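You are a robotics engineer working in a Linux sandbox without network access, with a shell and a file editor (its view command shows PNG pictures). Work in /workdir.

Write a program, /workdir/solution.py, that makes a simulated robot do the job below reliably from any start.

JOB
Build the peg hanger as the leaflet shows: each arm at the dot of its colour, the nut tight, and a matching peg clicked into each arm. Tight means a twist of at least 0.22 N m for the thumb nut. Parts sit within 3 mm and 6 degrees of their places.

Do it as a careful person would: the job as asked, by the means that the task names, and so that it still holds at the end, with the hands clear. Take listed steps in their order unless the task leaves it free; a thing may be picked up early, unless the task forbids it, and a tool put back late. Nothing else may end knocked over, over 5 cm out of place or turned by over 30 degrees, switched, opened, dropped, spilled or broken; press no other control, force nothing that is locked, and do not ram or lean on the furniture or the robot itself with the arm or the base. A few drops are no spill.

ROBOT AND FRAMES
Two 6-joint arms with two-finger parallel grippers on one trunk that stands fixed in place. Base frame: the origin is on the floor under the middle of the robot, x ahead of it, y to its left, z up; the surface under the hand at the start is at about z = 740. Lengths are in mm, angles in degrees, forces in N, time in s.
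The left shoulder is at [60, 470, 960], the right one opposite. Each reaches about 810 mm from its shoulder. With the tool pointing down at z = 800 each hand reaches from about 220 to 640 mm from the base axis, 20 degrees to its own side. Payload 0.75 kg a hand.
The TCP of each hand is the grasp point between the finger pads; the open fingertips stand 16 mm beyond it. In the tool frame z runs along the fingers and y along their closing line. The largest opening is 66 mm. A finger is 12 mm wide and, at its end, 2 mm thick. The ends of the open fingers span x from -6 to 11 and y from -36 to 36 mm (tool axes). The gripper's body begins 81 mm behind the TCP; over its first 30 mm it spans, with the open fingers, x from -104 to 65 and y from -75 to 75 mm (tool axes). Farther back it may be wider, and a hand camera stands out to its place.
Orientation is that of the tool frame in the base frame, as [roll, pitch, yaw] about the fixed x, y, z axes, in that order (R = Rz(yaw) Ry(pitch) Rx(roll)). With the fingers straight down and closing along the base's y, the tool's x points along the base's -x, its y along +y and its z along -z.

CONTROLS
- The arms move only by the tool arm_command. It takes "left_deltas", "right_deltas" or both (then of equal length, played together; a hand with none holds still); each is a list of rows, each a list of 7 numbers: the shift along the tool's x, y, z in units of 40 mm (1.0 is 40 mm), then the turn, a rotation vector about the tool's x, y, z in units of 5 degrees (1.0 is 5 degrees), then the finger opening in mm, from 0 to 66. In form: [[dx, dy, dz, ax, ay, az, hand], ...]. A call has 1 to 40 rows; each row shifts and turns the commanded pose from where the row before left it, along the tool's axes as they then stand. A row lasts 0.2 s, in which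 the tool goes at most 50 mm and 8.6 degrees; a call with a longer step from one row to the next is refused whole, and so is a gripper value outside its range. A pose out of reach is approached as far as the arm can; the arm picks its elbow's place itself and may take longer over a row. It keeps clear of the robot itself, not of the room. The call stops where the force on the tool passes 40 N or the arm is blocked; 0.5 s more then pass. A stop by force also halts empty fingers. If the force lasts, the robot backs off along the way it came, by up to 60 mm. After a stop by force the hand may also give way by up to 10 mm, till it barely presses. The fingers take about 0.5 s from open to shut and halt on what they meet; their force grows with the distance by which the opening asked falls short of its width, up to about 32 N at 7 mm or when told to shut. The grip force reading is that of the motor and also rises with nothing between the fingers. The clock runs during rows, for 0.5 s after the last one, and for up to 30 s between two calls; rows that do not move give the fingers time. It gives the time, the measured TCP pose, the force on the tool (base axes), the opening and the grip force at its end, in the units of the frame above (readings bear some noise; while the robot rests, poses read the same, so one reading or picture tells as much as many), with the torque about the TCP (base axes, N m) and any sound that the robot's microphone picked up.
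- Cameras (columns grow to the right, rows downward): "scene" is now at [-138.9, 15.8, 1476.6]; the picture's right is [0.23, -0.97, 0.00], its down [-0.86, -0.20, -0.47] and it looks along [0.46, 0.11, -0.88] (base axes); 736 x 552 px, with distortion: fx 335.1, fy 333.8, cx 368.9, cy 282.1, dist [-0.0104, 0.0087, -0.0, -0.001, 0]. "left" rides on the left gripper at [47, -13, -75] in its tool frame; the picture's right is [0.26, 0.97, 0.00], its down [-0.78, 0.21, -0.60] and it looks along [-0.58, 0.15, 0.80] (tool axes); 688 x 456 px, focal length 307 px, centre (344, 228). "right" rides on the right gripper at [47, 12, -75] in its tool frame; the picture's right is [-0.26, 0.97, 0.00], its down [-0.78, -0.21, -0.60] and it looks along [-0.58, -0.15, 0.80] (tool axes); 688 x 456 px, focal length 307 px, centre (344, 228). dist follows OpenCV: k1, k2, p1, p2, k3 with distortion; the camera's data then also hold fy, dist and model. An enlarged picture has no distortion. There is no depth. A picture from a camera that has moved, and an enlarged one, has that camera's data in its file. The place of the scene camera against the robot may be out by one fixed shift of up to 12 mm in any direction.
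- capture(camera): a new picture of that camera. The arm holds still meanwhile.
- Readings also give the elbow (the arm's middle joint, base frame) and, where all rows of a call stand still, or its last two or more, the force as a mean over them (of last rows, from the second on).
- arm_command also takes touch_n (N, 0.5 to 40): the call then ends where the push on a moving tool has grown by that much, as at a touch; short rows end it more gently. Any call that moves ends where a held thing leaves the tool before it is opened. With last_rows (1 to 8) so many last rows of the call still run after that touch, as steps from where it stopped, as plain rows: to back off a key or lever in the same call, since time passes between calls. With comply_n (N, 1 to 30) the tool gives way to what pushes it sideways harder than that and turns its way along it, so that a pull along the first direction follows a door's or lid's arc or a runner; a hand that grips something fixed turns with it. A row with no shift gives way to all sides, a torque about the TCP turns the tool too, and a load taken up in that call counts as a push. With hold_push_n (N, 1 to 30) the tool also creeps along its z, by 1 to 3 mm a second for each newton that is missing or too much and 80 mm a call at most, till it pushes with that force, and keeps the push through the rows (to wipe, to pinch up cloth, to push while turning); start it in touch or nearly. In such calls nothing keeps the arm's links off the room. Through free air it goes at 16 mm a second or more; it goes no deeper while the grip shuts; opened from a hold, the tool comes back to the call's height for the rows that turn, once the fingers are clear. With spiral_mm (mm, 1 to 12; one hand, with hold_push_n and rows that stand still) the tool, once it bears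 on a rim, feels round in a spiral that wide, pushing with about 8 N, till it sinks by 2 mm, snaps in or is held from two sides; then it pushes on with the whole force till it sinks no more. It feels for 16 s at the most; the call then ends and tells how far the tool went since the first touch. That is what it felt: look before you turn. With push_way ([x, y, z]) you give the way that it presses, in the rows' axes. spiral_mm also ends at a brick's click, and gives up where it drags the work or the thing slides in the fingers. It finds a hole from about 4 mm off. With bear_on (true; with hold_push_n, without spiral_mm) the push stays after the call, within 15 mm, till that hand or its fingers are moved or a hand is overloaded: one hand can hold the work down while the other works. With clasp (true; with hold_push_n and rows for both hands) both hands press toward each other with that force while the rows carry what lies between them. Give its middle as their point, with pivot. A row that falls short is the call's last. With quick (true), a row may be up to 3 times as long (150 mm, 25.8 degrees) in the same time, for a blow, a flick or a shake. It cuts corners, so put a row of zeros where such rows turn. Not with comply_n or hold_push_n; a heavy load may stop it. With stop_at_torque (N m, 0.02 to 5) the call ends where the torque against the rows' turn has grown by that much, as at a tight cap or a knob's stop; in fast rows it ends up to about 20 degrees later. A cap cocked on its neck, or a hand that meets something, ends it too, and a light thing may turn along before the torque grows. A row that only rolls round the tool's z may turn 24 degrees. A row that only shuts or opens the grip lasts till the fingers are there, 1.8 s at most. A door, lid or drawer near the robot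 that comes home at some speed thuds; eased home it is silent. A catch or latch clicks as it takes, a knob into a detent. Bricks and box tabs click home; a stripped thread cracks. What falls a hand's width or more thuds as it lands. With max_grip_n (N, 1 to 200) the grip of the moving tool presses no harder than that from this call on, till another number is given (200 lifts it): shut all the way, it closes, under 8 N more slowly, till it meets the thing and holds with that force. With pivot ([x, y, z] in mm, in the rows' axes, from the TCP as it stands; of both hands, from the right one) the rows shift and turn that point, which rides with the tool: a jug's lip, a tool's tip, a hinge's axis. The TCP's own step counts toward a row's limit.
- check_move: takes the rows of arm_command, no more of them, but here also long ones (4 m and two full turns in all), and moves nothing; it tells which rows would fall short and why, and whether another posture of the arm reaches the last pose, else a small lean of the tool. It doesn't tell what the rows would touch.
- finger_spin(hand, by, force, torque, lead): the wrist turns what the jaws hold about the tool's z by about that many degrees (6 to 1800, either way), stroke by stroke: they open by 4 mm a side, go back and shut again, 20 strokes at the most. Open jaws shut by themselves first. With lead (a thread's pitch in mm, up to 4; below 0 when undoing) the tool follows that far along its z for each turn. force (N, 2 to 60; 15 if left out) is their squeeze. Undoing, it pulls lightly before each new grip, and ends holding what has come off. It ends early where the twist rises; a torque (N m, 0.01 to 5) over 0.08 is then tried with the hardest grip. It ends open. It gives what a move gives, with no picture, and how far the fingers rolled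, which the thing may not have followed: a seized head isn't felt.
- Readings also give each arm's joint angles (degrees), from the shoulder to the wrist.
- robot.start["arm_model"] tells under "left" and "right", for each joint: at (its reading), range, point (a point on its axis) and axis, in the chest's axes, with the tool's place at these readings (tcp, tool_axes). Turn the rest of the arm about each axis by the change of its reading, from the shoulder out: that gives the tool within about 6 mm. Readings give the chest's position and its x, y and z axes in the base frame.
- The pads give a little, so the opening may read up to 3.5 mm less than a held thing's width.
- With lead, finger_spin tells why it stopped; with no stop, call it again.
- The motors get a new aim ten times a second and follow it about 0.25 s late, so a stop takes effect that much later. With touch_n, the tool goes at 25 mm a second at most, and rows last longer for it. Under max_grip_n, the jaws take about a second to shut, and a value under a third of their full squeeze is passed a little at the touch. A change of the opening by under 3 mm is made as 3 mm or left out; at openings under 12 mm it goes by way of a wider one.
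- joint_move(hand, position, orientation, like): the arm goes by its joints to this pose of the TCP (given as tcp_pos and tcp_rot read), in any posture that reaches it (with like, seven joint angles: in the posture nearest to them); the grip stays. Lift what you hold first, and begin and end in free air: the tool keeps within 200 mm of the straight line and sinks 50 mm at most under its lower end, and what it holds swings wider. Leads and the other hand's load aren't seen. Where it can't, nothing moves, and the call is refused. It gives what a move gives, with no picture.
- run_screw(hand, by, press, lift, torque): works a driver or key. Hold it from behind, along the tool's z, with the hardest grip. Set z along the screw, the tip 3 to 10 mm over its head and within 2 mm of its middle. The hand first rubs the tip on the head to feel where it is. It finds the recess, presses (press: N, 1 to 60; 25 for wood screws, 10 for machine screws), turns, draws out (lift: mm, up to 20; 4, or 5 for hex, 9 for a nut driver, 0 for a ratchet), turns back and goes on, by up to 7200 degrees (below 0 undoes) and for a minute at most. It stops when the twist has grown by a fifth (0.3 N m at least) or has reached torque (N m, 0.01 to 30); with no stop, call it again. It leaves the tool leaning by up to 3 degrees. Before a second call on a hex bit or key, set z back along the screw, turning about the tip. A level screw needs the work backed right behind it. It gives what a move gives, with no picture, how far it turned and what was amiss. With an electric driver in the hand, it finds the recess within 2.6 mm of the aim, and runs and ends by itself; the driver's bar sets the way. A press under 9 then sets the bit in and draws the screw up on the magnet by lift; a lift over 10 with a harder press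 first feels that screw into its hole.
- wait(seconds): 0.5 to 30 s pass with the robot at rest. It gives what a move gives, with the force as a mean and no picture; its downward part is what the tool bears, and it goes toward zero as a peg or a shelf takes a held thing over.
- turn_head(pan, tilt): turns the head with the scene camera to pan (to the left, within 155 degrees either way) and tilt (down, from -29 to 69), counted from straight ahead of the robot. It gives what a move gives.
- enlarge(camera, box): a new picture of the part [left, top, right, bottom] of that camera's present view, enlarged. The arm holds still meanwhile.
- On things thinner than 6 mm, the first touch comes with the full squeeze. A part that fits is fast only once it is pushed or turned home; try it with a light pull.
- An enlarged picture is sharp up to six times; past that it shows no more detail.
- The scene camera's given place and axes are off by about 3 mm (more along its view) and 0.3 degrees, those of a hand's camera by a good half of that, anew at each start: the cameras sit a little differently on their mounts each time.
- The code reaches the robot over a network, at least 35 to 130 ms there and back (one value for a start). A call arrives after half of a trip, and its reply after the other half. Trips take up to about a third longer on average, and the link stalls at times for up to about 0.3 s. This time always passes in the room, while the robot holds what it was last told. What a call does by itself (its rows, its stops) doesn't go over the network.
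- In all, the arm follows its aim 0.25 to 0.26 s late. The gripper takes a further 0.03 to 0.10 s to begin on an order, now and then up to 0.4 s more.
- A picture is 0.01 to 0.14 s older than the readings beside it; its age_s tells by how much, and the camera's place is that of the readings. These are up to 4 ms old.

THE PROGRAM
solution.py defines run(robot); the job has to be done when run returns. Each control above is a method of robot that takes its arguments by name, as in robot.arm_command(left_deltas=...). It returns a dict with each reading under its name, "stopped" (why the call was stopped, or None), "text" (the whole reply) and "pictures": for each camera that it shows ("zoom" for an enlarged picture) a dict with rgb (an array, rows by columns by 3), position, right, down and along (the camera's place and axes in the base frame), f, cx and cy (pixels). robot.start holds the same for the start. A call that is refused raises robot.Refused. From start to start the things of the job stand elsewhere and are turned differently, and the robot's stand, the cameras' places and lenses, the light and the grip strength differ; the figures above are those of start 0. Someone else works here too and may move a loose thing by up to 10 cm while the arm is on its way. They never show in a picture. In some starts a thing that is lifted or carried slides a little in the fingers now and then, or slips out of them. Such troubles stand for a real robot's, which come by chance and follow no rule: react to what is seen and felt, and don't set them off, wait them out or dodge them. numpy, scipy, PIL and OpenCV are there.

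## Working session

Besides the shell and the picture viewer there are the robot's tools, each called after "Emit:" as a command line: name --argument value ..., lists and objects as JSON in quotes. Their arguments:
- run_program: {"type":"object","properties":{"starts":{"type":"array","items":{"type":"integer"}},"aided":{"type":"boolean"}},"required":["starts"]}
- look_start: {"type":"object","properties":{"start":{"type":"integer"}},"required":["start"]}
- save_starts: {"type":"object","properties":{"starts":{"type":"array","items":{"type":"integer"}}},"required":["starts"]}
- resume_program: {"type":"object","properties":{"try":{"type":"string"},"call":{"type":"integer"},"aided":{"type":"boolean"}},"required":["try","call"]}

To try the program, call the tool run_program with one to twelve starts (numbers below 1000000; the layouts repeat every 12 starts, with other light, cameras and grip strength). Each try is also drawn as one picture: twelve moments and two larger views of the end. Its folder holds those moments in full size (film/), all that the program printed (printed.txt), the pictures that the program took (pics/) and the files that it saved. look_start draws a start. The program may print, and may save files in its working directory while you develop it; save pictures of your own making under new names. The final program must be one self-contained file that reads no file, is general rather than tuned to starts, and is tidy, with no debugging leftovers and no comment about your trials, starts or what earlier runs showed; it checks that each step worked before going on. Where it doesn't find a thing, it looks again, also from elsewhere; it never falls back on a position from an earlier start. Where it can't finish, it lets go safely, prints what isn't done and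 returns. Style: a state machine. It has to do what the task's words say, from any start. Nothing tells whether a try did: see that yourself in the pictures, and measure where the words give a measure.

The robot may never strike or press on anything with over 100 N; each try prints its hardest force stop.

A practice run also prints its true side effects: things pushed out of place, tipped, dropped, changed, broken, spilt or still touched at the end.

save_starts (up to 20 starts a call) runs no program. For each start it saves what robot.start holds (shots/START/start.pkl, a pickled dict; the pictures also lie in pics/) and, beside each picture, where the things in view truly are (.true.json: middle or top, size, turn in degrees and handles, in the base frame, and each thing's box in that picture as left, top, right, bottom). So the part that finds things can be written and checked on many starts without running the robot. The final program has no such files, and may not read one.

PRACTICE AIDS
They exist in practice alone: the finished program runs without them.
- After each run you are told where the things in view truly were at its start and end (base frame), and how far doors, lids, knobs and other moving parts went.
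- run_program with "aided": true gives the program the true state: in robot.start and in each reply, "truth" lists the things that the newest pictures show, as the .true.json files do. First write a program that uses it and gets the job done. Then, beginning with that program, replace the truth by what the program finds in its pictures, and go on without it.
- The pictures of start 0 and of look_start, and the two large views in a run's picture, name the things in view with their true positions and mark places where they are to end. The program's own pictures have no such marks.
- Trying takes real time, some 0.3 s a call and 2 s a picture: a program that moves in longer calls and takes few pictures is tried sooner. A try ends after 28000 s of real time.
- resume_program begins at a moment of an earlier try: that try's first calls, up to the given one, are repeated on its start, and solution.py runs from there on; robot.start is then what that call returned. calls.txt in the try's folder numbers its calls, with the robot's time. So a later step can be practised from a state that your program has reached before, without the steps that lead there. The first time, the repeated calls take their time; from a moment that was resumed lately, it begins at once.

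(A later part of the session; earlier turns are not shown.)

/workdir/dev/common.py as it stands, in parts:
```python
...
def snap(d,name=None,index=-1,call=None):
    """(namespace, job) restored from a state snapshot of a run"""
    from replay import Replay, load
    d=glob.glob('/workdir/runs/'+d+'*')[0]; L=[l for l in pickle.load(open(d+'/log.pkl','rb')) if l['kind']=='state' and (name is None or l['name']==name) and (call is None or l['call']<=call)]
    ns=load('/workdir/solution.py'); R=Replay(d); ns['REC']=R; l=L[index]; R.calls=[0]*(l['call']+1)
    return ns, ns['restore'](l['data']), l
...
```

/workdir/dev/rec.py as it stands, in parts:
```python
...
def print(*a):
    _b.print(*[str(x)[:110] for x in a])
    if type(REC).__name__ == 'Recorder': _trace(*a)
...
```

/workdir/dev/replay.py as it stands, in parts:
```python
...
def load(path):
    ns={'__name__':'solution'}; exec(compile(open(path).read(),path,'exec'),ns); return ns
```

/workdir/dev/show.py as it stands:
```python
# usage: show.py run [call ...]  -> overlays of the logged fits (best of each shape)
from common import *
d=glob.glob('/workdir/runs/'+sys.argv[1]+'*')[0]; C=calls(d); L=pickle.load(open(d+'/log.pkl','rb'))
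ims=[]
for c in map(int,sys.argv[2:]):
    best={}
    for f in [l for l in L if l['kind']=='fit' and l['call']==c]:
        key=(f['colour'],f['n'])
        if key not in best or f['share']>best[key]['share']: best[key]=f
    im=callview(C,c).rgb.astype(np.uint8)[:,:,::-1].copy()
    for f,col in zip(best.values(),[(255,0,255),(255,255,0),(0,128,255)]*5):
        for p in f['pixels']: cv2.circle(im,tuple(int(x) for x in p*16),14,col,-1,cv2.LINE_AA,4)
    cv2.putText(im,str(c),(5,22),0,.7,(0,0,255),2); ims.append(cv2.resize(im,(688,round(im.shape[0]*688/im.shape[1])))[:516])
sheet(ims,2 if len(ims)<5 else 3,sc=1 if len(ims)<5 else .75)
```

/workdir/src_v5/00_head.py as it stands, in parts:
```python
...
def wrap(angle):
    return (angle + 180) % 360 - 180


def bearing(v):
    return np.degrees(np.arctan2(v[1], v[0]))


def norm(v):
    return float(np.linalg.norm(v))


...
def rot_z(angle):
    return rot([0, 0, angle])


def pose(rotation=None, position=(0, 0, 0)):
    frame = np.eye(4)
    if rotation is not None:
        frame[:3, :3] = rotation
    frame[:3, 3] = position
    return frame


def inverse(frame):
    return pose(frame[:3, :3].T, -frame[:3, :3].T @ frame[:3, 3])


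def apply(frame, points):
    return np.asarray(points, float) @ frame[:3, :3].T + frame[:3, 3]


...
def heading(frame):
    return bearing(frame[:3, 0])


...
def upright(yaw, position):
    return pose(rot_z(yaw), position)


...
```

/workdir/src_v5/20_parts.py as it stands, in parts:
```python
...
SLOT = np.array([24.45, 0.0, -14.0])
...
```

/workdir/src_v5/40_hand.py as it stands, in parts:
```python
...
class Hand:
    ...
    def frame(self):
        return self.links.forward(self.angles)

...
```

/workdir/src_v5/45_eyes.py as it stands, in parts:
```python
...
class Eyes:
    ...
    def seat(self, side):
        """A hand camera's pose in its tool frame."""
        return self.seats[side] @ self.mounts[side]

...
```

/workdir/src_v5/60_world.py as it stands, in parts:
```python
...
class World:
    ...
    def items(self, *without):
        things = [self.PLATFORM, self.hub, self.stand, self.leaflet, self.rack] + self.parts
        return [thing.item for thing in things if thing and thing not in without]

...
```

View /workdir/runs/035_start27/film.png

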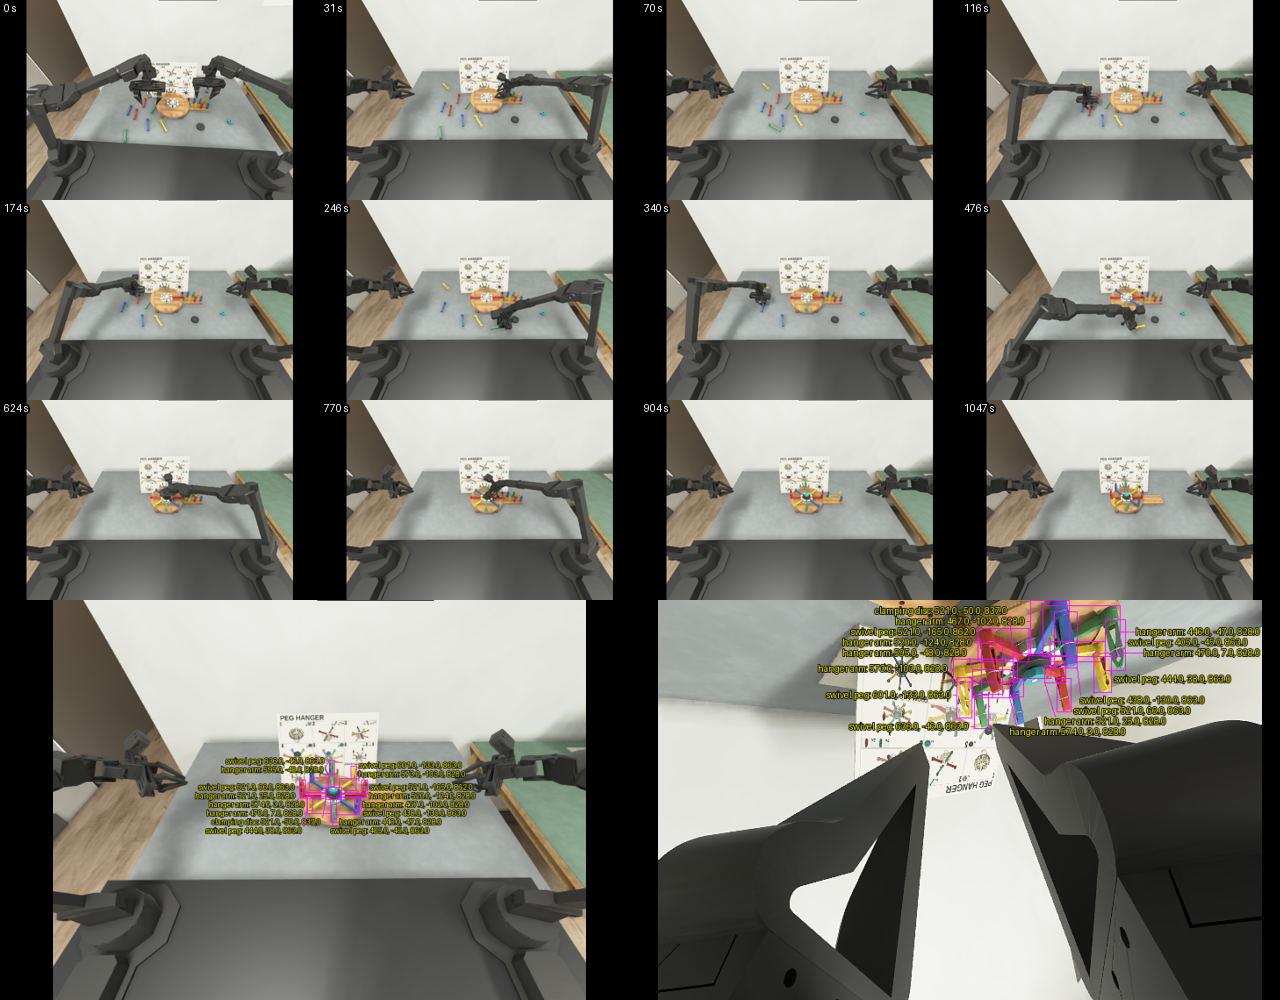

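```bash
cd /workdir/dev; cat > z13.py <<'EOF'
"""yaw of each seated arm against the hub, over a run"""
from common import *
for d in sys.argv[1:]:
    d=glob.glob('/workdir/runs/'+d)[0]; run=d.split('/')[-1]
    L=[l for l in pickle.load(open(d+'/log.pkl','rb')) if l['kind']=='state']; ns=None; print(run)
    for i,l in enumerate(L):
        if l['name'] in('choose','finish') and L[i-1]['name'] in('check','tighten'):
            if ns is None: ns,job,_=snap(run,None,i)
            else: job=ns['restore'](l['data'])
            w=job.world; arms=sorted([s for s in w.seats if s.kind.__name__=='Arm'],key=lambda s:round(heading(s.local))%360)
            if all(s.part for s in arms):
                print('  %4d %-8s %-11s %4d hub %5.1f %s'%(l['call'],L[i-1]['name'],job.seat.name,heading(job.seat.frame),heading(w.hub.frame),w.hub.frame[:2,3].round(1)),' '.join('%5.1f'%wrap(heading(s.part.frame)-heading(s.frame)) for s in arms))
    print('   middle offsets',np.array([norm(s.part.middle-apply(s.frame,s.part.shape.middle)) for s in arms]).round(1))
EOF
python3 z13.py 035_start27 035_start28 035_start29 035_start30 031_start25 031_start34
```

```text
035_start27
   401 check    yellow arm   135 hub   0.3 [523.1 -49.2]   1.1  -0.5   0.4   0.8  -2.9   0.6   0.5  -2.9
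   432 check    dark disc      0 hub   0.3 [523.2 -48.9]   1.1  -0.5   0.4   0.8  -2.9   0.6   0.5  -2.9
   462 check    teal nut       0 hub   0.3 [523.2 -48.9]   1.1  -0.5   0.4   0.8  -2.9   0.6   0.5  -2.9
   532 tighten  teal nut       0 hub   0.3 [523.2 -48.9]  -0.4   0.3  -0.5  -3.6  -3.1  -0.3   0.2   0.3
   570 check    green peg      2 hub   0.3 [523.2 -48.9]   2.6   0.3   0.2  -3.4  -3.2  -1.6  -1.2  -1.2
   607 check    red peg      -89 hub   0.3 [523.2 -48.9]   2.6   0.2   0.3  -3.4  -3.1  -1.6  -0.1  -1.0
   640 check    red peg       90 hub   0.3 [523.2 -48.9]   3.1   0.4   0.1  -3.6  -3.7  -1.9  -0.2  -0.8
   676 check    green peg    177 hub   0.3 [523.2 -48.9]   3.1   0.1   0.1  -3.8  -2.9  -1.3   1.1  -0.1
   714 check    yellow peg   -45 hub   0.3 [523.2 -48.9]   3.1   0.2  -0.2  -3.7  -3.1  -1.6   0.8  -0.4
   752 check    blue peg      45 hub   0.3 [523.2 -48.9]   2.3  -0.2  -0.3  -3.2  -2.8  -1.6   0.3  -1.2
   789 check    blue peg    -135 hub   0.3 [523.2 -48.9]   2.4  -0.1  -0.3  -3.2  -2.9  -1.2   0.2  -1.3
   827 check    yellow peg   130 hub   0.3 [523.2 -48.9]   2.7  -0.0  -0.1  -5.2  -2.6  -0.6   1.1  -0.9
   middle offsets [1.3 0.3 0.5 4.2 2.6 1.5 0.9 1.6]
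035_start28
   341 check    yellow arm   134 hub  -0.1 [518.4  -1.8]   0.5  -1.2  -1.3  -0.7  -2.1   1.0  -0.4  -1.8
   368 check    dark disc      0 hub  -0.0 [518.4  -1.7]   0.4  -1.2  -1.3  -0.7  -2.2   1.0  -0.4  -1.9
   400 check    teal nut       7 hub  -0.0 [518.4  -1.7]   0.4  -1.2  -1.3  -0.7  -2.2   1.0  -0.4  -1.9
   475 tighten  teal nut       7 hub  -0.0 [518.4  -1.7]  -0.7  -2.2  -0.7  -0.0   0.6  -1.2  -0.9  -1.2
   510 check    green peg      0 hub  -0.0 [518.4  -1.7]   0.3  -2.8  -0.8  -0.1   0.4  -1.8  -1.7  -2.1
   557 check    red peg      -91 hub  -0.0 [518.4  -1.7]   1.5  -2.1  -1.0  -1.1  -0.7  -1.7  -1.0  -1.2
   607 check    red peg       89 hub  -0.0 [518.4  -1.7]   1.4  -2.0  -0.5  -0.7  -0.4  -1.6  -1.0  -1.4
   667 check    green peg   -177 hub  -0.0 [518.4  -1.7]   0.6  -2.0  -0.6  -0.4   2.1  -1.4  -1.7  -1.9
   704 check    yellow peg   -45 hub  -0.0 [518.4  -1.7]   0.3  -2.2  -0.5  -0.2   1.0  -1.3  -1.8  -0.2
   747 check    blue peg      43 hub  -0.0 [518.4  -1.7]   0.4  -1.5   0.2   0.1   0.9  -1.0  -1.6   0.4
   788 check    blue peg    -136 hub  -0.0 [518.4  -1.7]   0.5  -1.4   0.1  -0.1   0.8  -1.1  -1.4   0.6
   824 check    yellow peg   135 hub  -0.0 [518.4  -1.7]   0.5  -1.5   0.2   0.2   1.1  -1.0  -1.4   0.6
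   middle offsets [1.4 1.4 1.3 2.1 1.2 1.6 1.4 0.9]
035_start29
   323 check    yellow arm   134 hub  -0.3 [525.1  97.1]  -0.5  -4.7   1.2   0.1   0.8  -0.8  -3.0   0.3
   353 check    dark disc      0 hub  -0.3 [525.1  97.1]  -0.5  -4.7   1.2   0.1   0.8  -0.8  -3.0   0.3
   397 check    teal nut       8 hub  -0.3 [525.1  97.1]  -0.5  -4.7   1.2   0.1   0.8  -0.8  -3.0   0.3
   470 tighten  teal nut       8 hub  -0.3 [525.1  97.1]   1.5  -1.3  -1.3   0.1   0.2  -0.9  -1.1  -0.6
   518 check    green peg     -1 hub  -0.3 [525.1  97.1]  -0.9  -1.4  -1.7  -0.1  -0.3  -1.3  -1.6  -1.0
   553 check    red peg      -92 hub  -0.3 [525.1  97.1]  -0.9  -1.4  -1.7  -0.0  -0.2  -1.3  -2.2  -1.0
   600 check    red peg       84 hub  -0.3 [525.1  97.1]   0.5  -1.0  -4.8  -0.6  -1.2  -1.1  -1.2   0.2
   636 check    green peg   -179 hub  -0.3 [525.1  97.1]   0.5  -1.0  -4.7  -0.6   1.0  -1.1  -1.2   0.2
   673 check    yellow peg   -44 hub  -0.3 [525.1  97.1]  -0.1  -1.4  -3.9  -0.6   0.8  -1.8  -1.9   0.3
   720 check    blue peg      42 hub  -0.3 [525.1  97.1]  -0.2  -1.9  -3.9  -0.5   1.0  -1.6  -1.7   0.6
   759 check    blue peg    -137 hub  -0.3 [525.1  97.1]  -0.2  -2.0  -3.5  -0.4   1.0  -2.0  -1.2   1.1
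   796 check    yellow peg   133 hub  -0.3 [525.1  97.1]  -1.0  -2.6  -4.0  -1.0   0.1  -2.0  -0.9   1.1
   middle offsets [0.8 0.4 3.  3.6 4.7 2.4 2.1 0.5]
035_start30
   330 check    blue arm    -135 hub  -0.2 [517.9 -49.2]  -0.4  -0.6  -5.9  -0.8  -0.3  -0.3  -1.1   0.4
   355 check    dark disc      0 hub  -0.3 [517.9 -49.4]  -0.3  -0.6  -5.8  -0.7  -0.2  -0.2  -1.0   0.5
   382 check    teal nut       5 hub  -0.3 [517.9 -49.4]  -0.3  -0.6  -5.8  -0.7  -0.2  -0.2  -1.0   0.5
   454 tighten  teal nut       5 hub  -0.3 [517.9 -49.4]  -0.9  -2.4  -2.9  -0.9  -3.0  -1.3   0.1   0.1
   494 check    green peg      0 hub  -0.3 [517.9 -49.4]   1.2  -2.3  -3.0  -1.0  -3.6  -2.3  -0.8  -0.5
   532 check    red peg       86 hub  -0.3 [517.9 -49.4]   2.0  -2.3  -3.0  -0.8  -2.8  -1.5  -0.0  -0.1
   568 check    red peg      -90 hub  -0.3 [517.9 -49.4]   1.8  -2.4  -3.3  -0.7  -2.9  -1.5  -0.6  -0.2
   608 check    green peg    175 hub  -0.3 [517.9 -49.4]   1.7  -2.4  -3.2  -0.7  -4.2  -1.5  -0.9  -0.3
   645 check    blue peg      42 hub  -0.3 [517.9 -49.4]   1.1  -2.0  -3.4  -0.7  -4.0  -1.9  -1.5  -0.8
   684 check    yellow peg   -43 hub  -0.3 [517.9 -49.4]   1.0  -2.2  -3.5  -1.2  -3.4  -2.1  -1.6   1.9
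   723 check    yellow peg   131 hub  -0.3 [517.9 -49.4]   1.1  -2.2  -3.3  -2.8  -2.6  -1.5  -0.7   2.9
   763 check    blue peg    -136 hub  -0.3 [517.9 -49.4]   1.2  -2.2  -3.4  -3.2  -2.7  -1.2  -0.8   3.0
   middle offsets [0.7 2.  2.9 2.8 2.6 2.2 1.1 1.1]
031_start25
   315 check    yellow arm   134 hub  -0.2 [522.7  -1.6]   2.8  -0.8  -1.8   0.1  -3.3   0.7  -1.6  -1.3
   345 check    dark disc      0 hub  -0.2 [522.7  -1.6]   2.8  -0.9  -1.9   0.1  -3.3   0.7  -1.6  -1.3
   386 check    teal nut       0 hub  -0.2 [522.7  -1.6]   2.8  -0.9  -1.9   0.1  -3.3   0.7  -1.6  -1.3
   460 tighten  teal nut       0 hub  -0.2 [522.7  -1.6]  -0.1   0.9   0.4  -1.5  -0.8  -1.5  -0.4  -0.5
   502 check    green peg      0 hub  -0.2 [522.7  -1.6]   0.8   0.7   0.5  -1.5  -1.0  -2.1  -1.8  -1.8
   536 check    red peg      -91 hub  -0.2 [522.7  -1.6]   0.7   0.4   0.5  -1.3  -0.8  -1.9  -1.6  -2.1
   582 check    red peg       90 hub  -0.2 [522.7  -1.6]   1.4   0.8   0.6  -1.6  -1.3  -2.3  -1.7  -1.6
   622 check    green peg    179 hub  -0.2 [522.7  -1.6]   1.3   0.7   0.3  -1.7  -0.5  -2.1  -1.2  -1.4
   663 check    yellow peg   -42 hub  -0.2 [522.7  -1.6]   1.1   0.2  -0.4  -2.2  -0.6  -2.7  -1.5   2.4
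   704 check    blue peg      45 hub  -0.2 [522.7  -1.6]   0.5   0.5   0.1  -1.1   0.8  -1.7  -1.3   2.1
   743 check    blue peg    -136 hub  -0.2 [522.7  -1.6]   0.4   0.7   0.3  -1.0   1.0  -1.3  -1.0   2.1
   783 check    yellow peg   133 hub  -0.2 [522.7  -1.6]   0.5   0.6   0.4  -1.2   1.0  -1.3  -1.2   2.1
   middle offsets [0.8 1.7 0.3 2.1 1.2 2.  0.8 1.5]
031_start34
   351 check    yellow arm   134 hub  -0.1 [570.3  -3.8]  -0.9   0.7   2.0   1.2   2.1   1.2   1.9   0.1
   381 check    dark disc      0 hub  -0.0 [570.3  -3.8]  -1.0   0.6   2.0   1.1   2.0   1.1   1.8   0.0
   407 check    teal nut       5 hub  -0.0 [570.3  -3.8]  -1.0   0.6   2.0   1.1   2.0   1.1   1.8   0.0
   478 tighten  teal nut       5 hub  -0.0 [570.3  -3.8]  -1.2  -2.4  -3.1  -2.9  -2.4  -1.0   1.1   0.4
   518 check    green peg      0 hub  -0.0 [570.3  -3.8]   0.3  -2.7  -3.4  -3.1  -2.8  -2.0   0.3  -0.5
   562 check    red peg      -90 hub  -0.0 [570.3  -3.8]   0.9  -2.6  -3.3  -3.4  -3.1  -2.2  -0.7  -0.2
   610 check    red peg       85 hub  -0.0 [570.3  -3.8]   1.4  -2.3  -4.5  -3.6  -3.2  -2.3  -0.5   0.0
   647 check    green peg    175 hub  -0.0 [570.3  -3.8]   1.4  -2.4  -4.6  -3.5  -4.5  -2.2  -0.4   0.1
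   683 check    yellow peg   -43 hub  -0.0 [570.3  -3.8]   0.6  -2.8  -4.1  -3.1  -3.7  -2.1  -0.8   1.5
   729 check    blue peg      42 hub  -0.0 [570.3  -3.8]   0.8  -2.2  -3.9  -3.1  -3.7  -2.1  -0.9   1.9
   773 check    blue peg    -136 hub  -0.0 [570.3  -3.8]   0.6  -2.6  -4.0  -2.9  -3.5  -1.7  -0.8   1.8
   811 check    yellow peg   130 hub  -0.0 [570.3  -3.8]   0.6  -2.5  -3.8  -4.2  -3.5  -1.7  -0.8   1.7
   middle offsets [2.2 1.8 3.8 4.8 5.  3.3 1.4 2.7]
```

```bash
cd /workdir/dev; cat > z14.py <<'EOF'
"""hub pose from the arms' necks; offsets of the arms' middles, from the truth and from the cameras"""
from common import *
T={'035_start27':[(521,25,90),(573,-103,-46),(595,-48,3),(574,3,45),(520,-124,-89),(470,7,130),(446,-47,177),(467,-102,-135)],
'035_start28':[(521,75,90),(468,54,135),(595,0,0),(467,-52,-136),(519,-74,-91),(574,-53,-45),(445,0,-179),(574,53,43)],
'035_start29':[(519,25,-90),(467,155,134),(595,99,-1),(466,49,-136),(523,176,86),(573,48,-44),(445,101,179),(574,152,42)],
'035_start30':[(519,-125,-91),(573,-102,-42),(445,-47,177),(465,-101,-136),(523,25,86),(469,6,132),(595,-49,1),(574,2,43)]}
def report(label,frames):
    frames=sorted(frames,key=lambda f:round(heading(f)/45)%8)
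    necks=np.array([apply(f,(12.8,0,0)) for f in frames]); c=necks.mean(0)
    yaw=np.mean([wrap(bearing(n-c)-45*k) for k,n in enumerate(necks)]); hub=upright(yaw,c)
    off=[apply(inverse(hub@upright(45*k,rot_z(45*k)@(SLOT[0],0,0)))@f,(50.5,0,0))[:2]-(50.5,0) for k,f in enumerate(frames)]
    print('  ',label,'hub',c[:2].round(1),round(yaw,1),'r',np.linalg.norm(necks-c,axis=1).mean().round(1),'swing',np.array([wrap(heading(f)-yaw-45*k) for k,f in enumerate(frames)]).round(1),'side',np.array(off)[:,1].round(1),'along',np.array(off)[:,0].round(1))
for run,t in T.items():
    print(run); report('true',[upright(y,(a,b,0))@pose(None,(-50.5,0,0)) for a,b,y in t])
    ns,job,l=snap(run,'finish'); report('seen',[s.part.frame for s in job.world.seats if s.kind.__name__=='Arm'])
EOF
python3 z14.py; python3 show.py 035_start27 824 825 826 827
```

```text
035_start27
   true hub [520.4 -49.3] -1.0 r 37.2 swing [ 4.  1.  1. -4. -2.  1.  2. -0.] side [ 2.6  0.4  0.7 -2.9 -1.1  0.7  0.9  0.5] along [-0.4 -0.1 -0.6  0.6 -0.5  0.1 -0.3  0.2]
   seen hub [522.6 -48.8] -0.6 r 37.7 swing [ 3.6  0.9  0.8 -4.3 -1.6  0.3  2.  -0. ] side [ 2.2  0.9  0.3 -3.2 -0.9  0.4  1.3  0.2] along [0.  0.5 0.3 0.5 0.5 0.6 0.6 0.4]
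035_start28
   true hub [520.4   0.5] -0.4 r 37.2 swing [ 0.4 -1.6  0.4  0.4  1.4 -0.6 -0.6  0.4] side [ 0.  -0.2 -0.1 -0.2  1.1 -0.1 -0.9  0.6] along [-0.3  0.1 -0.5 -0.1  0.4 -0.1 -0.4  0.8]
   seen hub [518.3  -0.4] -0.3 r 37.5 swing [ 0.8 -1.1  0.5  0.5  1.4 -0.7 -1.1  0.9] side [ 0.3 -0.  -0.1 -0.4  1.  -0.1 -0.3  0.4] along [-0.5  0.4 -0.   0.3  0.7  0.2  0.3  0.5]
035_start29
   true hub [519.7 100.6] -0.7 r 37.4 swing [-0.3 -2.3 -3.3 -0.3 -0.3 -0.3  0.7  1.7] side [-0.7 -1.2 -2.4 -0.3  0.6 -0.5  0.2  1.4] along [ 0.4 -0.2  0.4  0.8 -0.3 -0.5  0.7 -0. ]
   seen hub [524.1  98.7] -1.3 r 38.0 swing [-0.  -1.6 -3.   0.   1.1 -1.   0.1  2.1] side [-0.1 -0.5 -2.  -0.4 -1.2  0.9  0.5  1.2] along [ 0.3 -0.3  0.5  1.1  1.2  0.9  0.7  1.6]
035_start30
   true hub [519.7 -49.5] -1.2 r 37.3 swing [ 2.2 -0.8 -2.8 -1.8 -1.8  0.2  0.2  4.2] side [ 2.1 -0.4 -1.7 -1.7 -0.9 -0.6  0.9  2.2] along [ 0.3 -0.1 -0.4  0.2 -0.2  0.2  0.6 -0.2]
   seen hub [517.7 -49.4] -1.2 r 38.0 swing [ 2.2 -1.2 -2.4 -2.2 -1.7 -0.3  0.1  4. ] side [ 1.3 -0.5 -1.8 -1.6 -1.  -0.4  0.6  2.5] along [0.6 0.9 0.5 0.7 0.9 1.2 0.5 0.5]
```

View /workdir/m1.png

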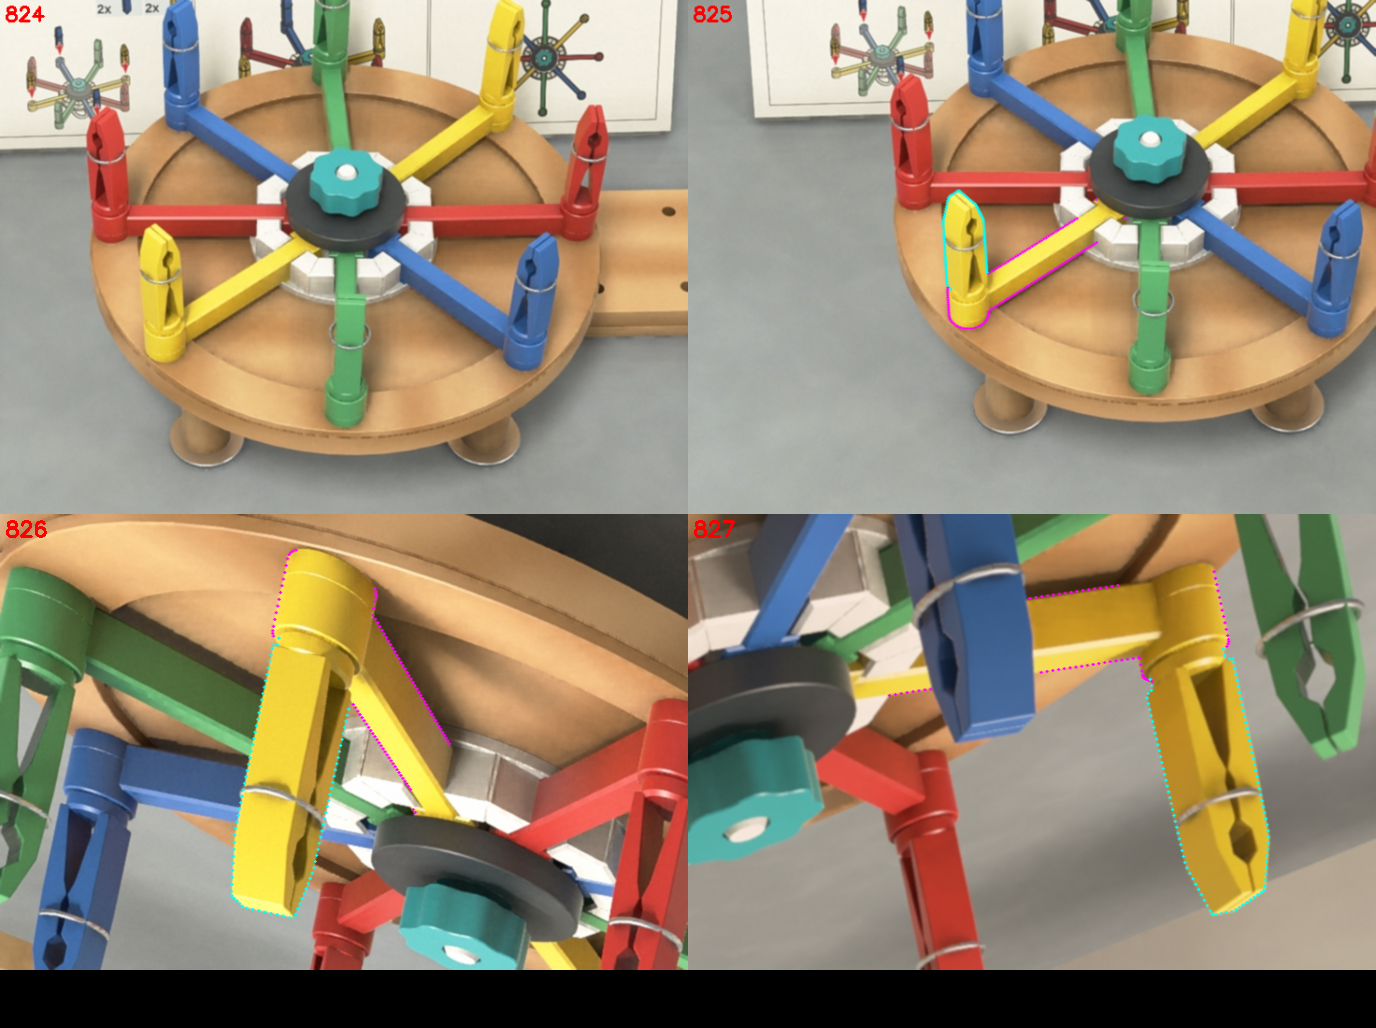

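```bash
cd /workdir && wc -l src/*.py && cat src/70_job.py
```

```text
   123 src/00_head.py
   349 src/10_vision.py
    63 src/15_gripper.py
   196 src/20_parts.py
    33 src/25_room.py
    81 src/30_links.py
   132 src/35_finding.py
   281 src/40_hand.py
    79 src/45_eyes.py
   244 src/50_planning.py
   176 src/60_world.py
   450 src/70_job.py
  2207 total


# ---------------------------------------------------------------- the state machine

class Job:
    """Each state is a method that does one step, checks it and returns the next state.

    Start:      find_fixtures -> calibrate -> survey -> choose (-> search -> survey -> choose)
    Each part:  choose -> take (-> set_down -> take | -> hand_over) -> insert -> lower | click -> let_go -> check
    The nut:    choose -> screw -> tighten -> choose
    The end:    choose -> finish
    A setback:  recover -> survey -> choose
    """

    PATIENCE = 8
    TWIST = 0.55

    def __init__(self, robot):
        self.robot = robot
        self.hands = {side: Hand(robot, side) for side in ("left", "right")}
        self.eyes = Eyes(robot, self.hands)
        self.world = self.seat = self.part = self.attitude = self.rest = self.turner = None
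        self.holds, self.leave, self.failed = [], [], []
        self.setbacks, self.searched, self.tight = 0, False, False

    def run(self, state):
        while state:
            try:
                state = state()
            except (Setback, self.robot.Refused) as setback:
                print("Setback:", setback)
                self.setbacks += 1
                self.failed += [hold.key for hold in self.holds[:2]]
                state = self.recover if self.setbacks < self.PATIENCE and self.world else self.finish

    # ------------------------------------------------------------ looking round

    def find_fixtures(self):
        for hand in self.hands.values():
            hand.anchor(hand.parking)
        for pan, tilt in ((0, 48), (0, 44), (6, 52), (-6, 52)):
            self.robot.turn_head(pan=pan, tilt=tilt)
            whole = self.eyes.capture("scene")
            view = self.eyes.zoom("scene", find_stand(whole)[None], 50)
            found = find_hub(view)
            if found:
                hub, colours = found
                fit = fit_shape([(view, [])], hub_shape(colours), hub, (15, 15, 15, 3, 3, 5))
                hub = self.eyes.calibrate(view, fit, fit.frame)
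                self.world = World(self.eyes, self.hands, hub, colours, find_leaflet(whole, hub, [(stand_shape(), hub)]))
                return self.calibrate
        return self.finish

    def calibrate(self):
        """Look at the hub with each hand's camera from several postures, to learn where the hands truly are."""
        hub, room = self.world.hub, self.world.room()
        for hand in self.hands.values():
            for index, angles in enumerate([*self.viewpoints(hand), hand.parking]):
                hand.travel(room, angles, rest=2)
                view = self.eyes.zoom(hand.side, hub.frame[None, :3, 3], 72 if index == 0 else 43)
                start = slide_search(view, hub.shape, hub.frame, 50 if index == 0 else 22)[0]
                fit = fit_shape([(view, [])], hub.shape, start, (15, 15, 15, 4, 4, 4))
                if fit.good(0.75):
                    hub.frame = self.world.stand.frame = self.eyes.calibrate(view, fit, hub.frame)
        return self.survey

    def viewpoints(self, hand):
        """Postures from which a hand's camera sees the hub, with the wrist turned in different ways."""
        middle = self.world.hub.frame[:3, 3]
        sight = self.eyes.seat(hand.side)[:3, 3], unit([-0.33, -0.08 * hand.links.sign, 0.94])
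        for swing, least_tilt, spin, distance in ((0, 28, 0, 300), (28, 42, 0, 180), (15, 40, 60, 190),
                                                  (-15, 40, -60, 190), (-28, 42, 0, 170)):
            for tilt in range(least_tilt, least_tilt + 25, 3):
                axes = tool_axes(bearing(middle - hand.links.shoulder) + swing, tilt) @ rot_z(spin)
                place = middle - axes @ (sight[0] + distance * sight[1])
                angles = hand.links.solve(pose(axes, np.maximum(place, (0, -1000, HUB_TOP + 65))))
                if hand.links.room(angles) > 2:
                    yield angles
                    break

    def survey(self):
        self.world.survey(1)
        self.world.survey(-1)
        return self.choose

    def search(self):
        """Look over the table again, from elsewhere, with the hands' cameras."""
        self.searched = True
        for hand in self.hands.values():
            for swing, reach in ((-10, 300), (22, 520), (42, 520), (55, 260)):
                azimuth = swing * hand.links.sign
                place = hand.links.shoulder + rot_z(azimuth) @ (reach, 0, 45)
                hand.travel(self.world.room(), hand.solve(pose(tool_axes(azimuth, 10), place)), rest=2)
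                self.world.discover(self.eyes.capture(hand.side))
            hand.travel(self.world.room(), hand.parking)
        return self.survey

    def choose(self):
        """Pick a seat of the leaflet's present step, a part for it and the way to bring it there."""
        world = self.world
        empty = [seat for seat in world.seats if not seat.done]
        if world.nut.done and not self.tight:
            return self.screw
        if not empty:
            return self.finish
        for self.seat in [seat for seat in empty if seat.step == empty[0].step]:
            parts = [self.seat.part] if self.seat.part else filter(self.seat.takes, world.loose)
            plans = [(*Planner(self.hands, world.room(part), part, self.failed).plan(*self.seat.goals()), part)
                     for part in parts]
            _, holds, self.part = min(plans, key=lambda plan: plan[0], default=(0, None, None))
            if holds:
                self.holds = holds
                return self.take
        print(f"No {self.seat.name} is in sight and within reach.")
        return self.finish if self.searched else self.search

    # ------------------------------------------------------------ taking and regripping

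    def standoff(self, hold):
        """A pose near a hold from which the hand's camera sees the part."""
        room, hand = self.world.room(), hold.hand
        for back, up in ((28, 22), (14, 32), (0, 45), (24, 45), (10, 60), (0, 80)):
            tool = backed(hold.tool, back, up)
            clearance = room.clearance(apply(tool, hand.gripper.cloud(hand.opening)), 2)
            if clearance > -3 and hand.links.room(hand.links.solve(tool)) > -2:
                break
        return tool

    def take(self):
        hold, part = self.holds[0], self.part
        hand = hold.hand
        hand.opening = min(hold.opening + 8, WIDEST)
        standoff = self.standoff(hold)
        hand.travel(self.world.room(), hand.solve(raised(standoff, 15)), arrive=standoff)
        self.world.look_closely(hand, part)
        tool = hold.tool_at(part.frame)
        above = raised(tool, max(24, part.corners[:, 2].max() - tool[2, 3] + 20))
        hand.opening = hold.opening
        hand.follow(hand.line(hand.frame, above) + hand.line(above, raised(tool, 10), 8))
        hand.nudge(raised(tool, 4), PINCH)
        hand.steer(tool, PINCH, 1.0, 0.8)
        self.grasp(hand, hold.grip)
        if self.seat.part is part:
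            self.seat.part = None
            self.world.loose.append(part)
        if self.seat.plugged(part):
            self.holds = [hold, hold]
            return self.click
        return self.onward(self.way_out(hand))

    def grasp(self, hand, grip):
        """Shut the fingers on the part, which they centre and square between them."""
        part = self.part
        hand.set_fingers(0)
        if not -4.5 < hand.width - grip.width < 2:
            raise Setback(f"the {hand.side} hand missed the {part.name}")
        for other in self.hands.values():
            other.load = None
        hold = inverse(hand.frame) @ part.frame
        axes = turn_onto(hold[:3, :3] @ grip.frame[:3, 1], (0, 1, 0)) @ hold[:3, :3]
        hand.load, hand.sounds = part, ""
        hand.hold = pose(axes, apply(hold, grip.point) * (1, 0, 1) - axes @ grip.point)
        part.frame = hand.frame @ hand.hold

    def way_out(self, hand):
        """Tool poses that lift a load, drawing it out from under the stand's rim first if need be."""
        outward = (hand.load.corners - self.world.stand.frame[:3, 3]) * [1, 1, 0]
        nearest = outward[np.linalg.norm(outward, axis=1).argmin()]
        under = hand.load.middle[2] < TABLE + 25 and norm(nearest) < STAND_RADIUS + 16
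        shift = unit(nearest) * (STAND_RADIUS + 18 - norm(nearest)) * under
        steps = [(0, 5), (0, 12), (0, 26), (1, 26), (1, 45), (1, 80)][:6 if isinstance(hand.load, Peg) else 5]
        return hand.reachable([shifted(hand.frame, shift * share + height * UP) for share, height in steps])

    def onward(self, leave):
        """The state that brings the held part to the next hold, leaving by some tool poses."""
        self.leave = leave
        if self.holds[1].frame[2, 3] < HUB_TOP + STAND_FLOOR:
            return self.set_down
        return self.insert if len(self.holds) == 2 else self.hand_over

    def carry(self, hand, frame):
        """Bring the load to a pose, from above."""
        tool = frame @ inverse(hand.hold)
        hand.travel(self.world.room(), hand.solve(raised(tool, 20)), self.leave, tool)

    def release(self, hand, opening):
        hand.set_fingers(opening)
        hand.load = None

    def withdraw(self, hand):
        """Draw an empty hand clear and park it: back from a part in the air, else upward."""
        room = self.world.room()
        if hand.frame[2, 3] > HUB_TOP + 100:
            frames = [backed(hand.frame, back) for back in (8, 20, 50)]
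        else:
            frames = [raised(hand.frame, height) for height in (6, 15, 45, 70)]
            if room.clearance(apply(frames[2], hand.gripper.cloud(hand.opening)), 2) > 0:
                frames.pop()
        hand.travel(room, hand.parking, hand.reachable(frames), rest=0)
        hand.anchor(hand.parking)

    def lay(self, hold):
        hand, part = hold.hand, hold.hand.load
        tool = hold.frame @ inverse(hand.hold)
        if self.world.room().hand_clearance(hand.gripper, tool, hand.width)[0] < -6:
            raise Setback(f"the {hand.side} hand has no room to lay the {part.name} down")
        self.carry(hand, raised(hold.frame, 22))
        hand.follow(hand.line(hand.frame, raised(tool, 5), 8))
        hand.nudge(raised(tool, -2), PINCH, touching=True)
        self.release(hand, hold.grip.opening)
        part.frame = part.laid(hold.frame[:3, :3], 0, part.middle, TABLE)

    def set_down(self):
        """Lay the part on the table, to take it again with another grip."""
        hand = self.holds[1].hand
        self.lay(self.holds[1])
        self.holds = self.holds[2:]
        if self.holds and self.holds[0].hand is hand:
            hand.follow(hand.line(hand.frame, raised(hand.frame, 45)))
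        else:
            self.withdraw(hand)
        return self.take if self.holds else self.survey

    def hand_over(self):
        """Pass the part to the other hand in the air."""
        give, get = self.holds[1:3]
        giver, taker, part, room = give.hand, get.hand, self.part, self.world.room()
        giver.travel(room, giver.solve(give.frame @ inverse(giver.hold)), self.leave, rest=2)
        taker.opening = get.opening
        tool = get.tool_at(part.frame)
        taker.travel(room, taker.solve(backed(tool, 60)), arrive=backed(tool, 35))
        self.world.look_closely(taker, part)
        giver.hold, tool = inverse(giver.frame) @ part.frame, get.tool_at(part.frame)
        taker.follow(taker.line(taker.frame, backed(tool, 18)) + taker.line(backed(tool, 18), backed(tool, 3), 6))
        taker.steer(tool, PINCH, 0.8, 0.8)
        self.grasp(taker, get.grip)
        self.release(giver, give.opening)
        self.withdraw(giver)
        self.holds = self.holds[2:]
        return self.onward([])

    # ------------------------------------------------------------ putting parts in

    def at_height(self, height):
        """The tool pose that holds the part in line with its seat, this high above its place."""
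        hold = self.holds[1]
        frame = self.seat.frame @ pose(self.attitude, height * UP)
        return frame @ inverse(hold.hand.hold)

    def insert(self):
        """Line the part up over its seat by sight and lower it in; where it lands on the rim, feel for the hole."""
        hold, seat, part, room = self.holds[1], self.seat, self.part, self.world.room()
        hand, goal = hold.hand, inverse(seat.frame) @ hold.frame
        self.attitude, self.rest = goal[:3, :3], goal[2, 3]
        self.carry(hand, seat.frame @ pose(self.attitude, (seat.entry + 16) * UP))
        for _ in range(4):
            self.world.locate(hand, seat)
            if room.hand_clearance(hand.gripper, self.at_height(self.rest), hand.width)[0] < -6:
                raise Setback(f"the {part.name} sits too askew in the {hand.side} hand")
            hand.follow(hand.line(hand.frame, self.at_height(seat.entry + 8), 6))
            hand.nudge(self.at_height(seat.entry + 5), hand.tip)
            self.world.locate(hand, seat)
            hand.steer(self.at_height(seat.entry + 2), hand.tip, 0.6, 1.0, 3)
            for depth in (5, 7):
                if not seat.bites(part):
                    hand.nudge(self.at_height(seat.entry - depth), hand.tip, touching=True)
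            if seat.kind is Peg:
                hand.press(self.at_height(0), hand.tip, 3)
            if not seat.bites(part):
                hand.feel(2)
            if seat.plugged(part):
                return self.click
            if seat.kind is Disc and seat.gap(part) < seat.entry / 2:
                return self.lower
            if seat.bites(part):
                self.world.locate(hand, seat)
            if seat.entered(part):
                return self.click if seat.kind is Peg else self.lower
            hand.follow(hand.line(hand.frame, raised(hand.frame, seat.entry + 14 - seat.gap(part)), 6))
        raise Setback(f"the {part.name} does not go in")

    def lower(self):
        hand = self.holds[1].hand
        for _ in range(5):
            gap = self.seat.gap(self.part)
            if gap > self.rest + 1.5:
                hand.nudge(self.at_height(max(gap - 10, self.rest - 2)), hand.tip, touching=True)
        return self.let_go

    def plumb(self, hand):
        """The tool pose in which the held peg stands upright with its tip where it is."""
        frame, tip = self.part.frame, self.part.tip
        axes = turn_onto(frame[:3, 2], UP) @ frame[:3, :3]
        return pose(axes, apply(frame, tip) - axes @ tip) @ inverse(hand.hold)

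    def square(self, hand):
        """Look at a plugged peg and set it upright under a light push, until it is."""
        for _ in range(3):
            hand.press(self.plumb(hand), hand.tip, 5)
            self.world.locate(hand, self.seat)
            if lean_of(self.part.frame) < 2.5:
                break

    def click(self):
        """Push a peg straight down, harder and harder, until it clicks; it may swing in the fingers meanwhile."""
        hand, seat, part = self.holds[1].hand, self.seat, self.part
        if hand.adrift:
            hand.anchor(hand.angles)
        for _ in range(3):
            goal = self.plumb(hand)
            for force in (7, 11, 15, 19, 23, 26, 29):
                if "snap" not in hand.sounds and seat.gap(part) > -3.5 and norm(hand.miss(goal, hand.tip)[:2]) < 6:
                    hand.press(goal, hand.tip, force)
            self.square(hand)
            if "snap" in hand.sounds or seat.gap(part) < 0.6:
                break
        hand.press(hand.frame, hand.tip, 0)
        return self.let_go

    def let_go(self):
        hold = self.holds[1]
        self.release(hold.hand, hold.opening)
        self.world.loose.remove(self.part)
        self.seat.part = self.part
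        self.withdraw(hold.hand)
        return self.check

    def check(self):
        if self.seat.kind is Peg:
            self.world.realign()
        if not self.verify(self.seat):
            raise Setback(f"the {self.seat.name} is not home")
        self.holds, self.failed, self.setbacks, self.searched = [], [], 0, False
        return self.choose

    def verify(self, seat):
        """Whether a seat's part is home. One that is not there at all is struck off."""
        if not self.world.inspect(seat):
            seat.part = None
        seat.done = seat.part is not None and seat.holds(seat.part)
        return seat.done

    # ------------------------------------------------------------ turning the nut

    def swing(self, hand, tilt, count):
        """The tool poses of a stroke that turns the nut clockwise by one lobe."""
        seat = self.world.nut
        middle = seat.frame[:3, 3] + max(seat.gap(seat.part), 0) * UP
        azimuths = bearing(middle - hand.links.shoulder) + np.linspace(22.5, -22.5, count)
        grip = Grip((1, 0, 10), tool_axes(0, tilt), 0, 0)
        return np.array([upright(azimuth, middle) @ grip.frame for azimuth in azimuths])

    def screw(self):
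        """Run the nut down with a grip so light that it slips before the thread can suffer."""
        seat = self.world.nut

        def effort(way):
            return strain(way[0].links, way[0].links.solve(self.swing(*way, 5))).max() + abs(way[1] - 38) / 30

        hand, tilt = self.turner = min(itertools.product(self.hands.values(), range(26, 55, 4)), key=effort)
        hand.opening, tool = 54, self.swing(hand, tilt, 2)[-1]
        hand.travel(self.world.room(), hand.solve(raised(tool, 30)), arrive=tool)
        for stroke in range(int(8 * seat.gap(seat.part) / Nut.PITCH)):
            if stroke % 12 == 11:
                hand.set_fingers(54)
                hand.anchor(hand.angles)
            hand.stroke([hand.solve(tool) for tool in self.swing(hand, tilt, 4)], 54, 32.5)
            seat.part.frame = raised(seat.part.frame, -Nut.PITCH / 8)
            if hand.moment[2] > 0.3:
                break
        return self.tighten

    def tighten(self):
        """Turn on with the full grip, in small steps, until the wrist feels twice the twist that is asked."""
        (hand, tilt), seat = self.turner, self.world.nut
        tools, twisted = self.swing(hand, tilt, 8), False
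        for _ in range(12):
            hand.set_fingers(54)
            hand.follow([hand.solve(tool) for tool in tools[-2::-1]], 1)
            hand.nudge(tools[0], PINCH)
            hand.set_fingers(0)
            if hand.width < 30:
                raise Setback(f"the {hand.side} hand missed the nut")
            for aim in hand.aims_along([hand.solve(tool) for tool in tools[1:]]):
                if not twisted:
                    hand.move([aim])
                    twisted = hand.moment[2] > self.TWIST
            if twisted:
                break
        hand.set_fingers(54)
        self.withdraw(hand)
        self.world.realign()
        self.tight = self.verify(seat) and twisted and seat.gap(seat.part) < 2.5
        if not self.tight:
            raise Setback("the nut is not tight")
        return self.choose

    # ------------------------------------------------------------ getting out of trouble

    def put_aside(self, hand):
        """Lay a load on a free part of the table or, with no way there, on whatever is under it."""
        room = self.world.room()
        try:
            self.leave = self.way_out(hand)
            self.lay(Planner(self.hands, room, hand.load).aside(hand))
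        except Setback:
            height = room.clearance(apply(hand.frame, hand.cloud), 0)
            for frame in hand.reachable([raised(hand.frame, -height)] * bool(height > 3)):
                hand.send(hand.aims_along(hand.line(hand.frame, frame)))
            self.release(hand, min(hand.width + 12, WIDEST))

    def clear_hands(self):
        """Open the empty hands, put down what is still held, and park both."""
        for hand in sorted(self.hands.values(), key=lambda hand: hand.gripping):
            if hand.gripping and self.seat.plugged(hand.load):
                self.let_go()
            elif hand.gripping:
                self.put_aside(hand)
            elif hand.opening == 0:
                if hand.load in self.world.loose:
                    self.world.loose.remove(hand.load)
                self.release(hand, min(hand.width + 12, WIDEST))
            if np.abs(hand.angles - hand.parking).max() > 5:
                self.withdraw(hand)

    def recover(self):
        self.clear_hands()
        self.holds, self.world.disturbed = [], True
        for seat in self.world.seats:
            if seat.part and not seat.done:
                self.verify(seat)
        return self.survey

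    def finish(self):
        if self.world is None:
            print("Not done: the hub was not found, so nothing was built.")
            return None
        try:
            self.clear_hands()
        except (Setback, self.robot.Refused) as setback:
            print("Could not clear the hands:", setback)
        missing = [f"{seat.name} (step {seat.step})" for seat in self.world.seats if not seat.done]
        missing += ["tightening the nut (step 5)"] * (not self.tight)
        print("Not done: " + ", ".join(missing) if missing else "The peg hanger is built.")
        return None


def run(robot):
    job = Job(robot)
    job.run(job.find_fixtures)
```

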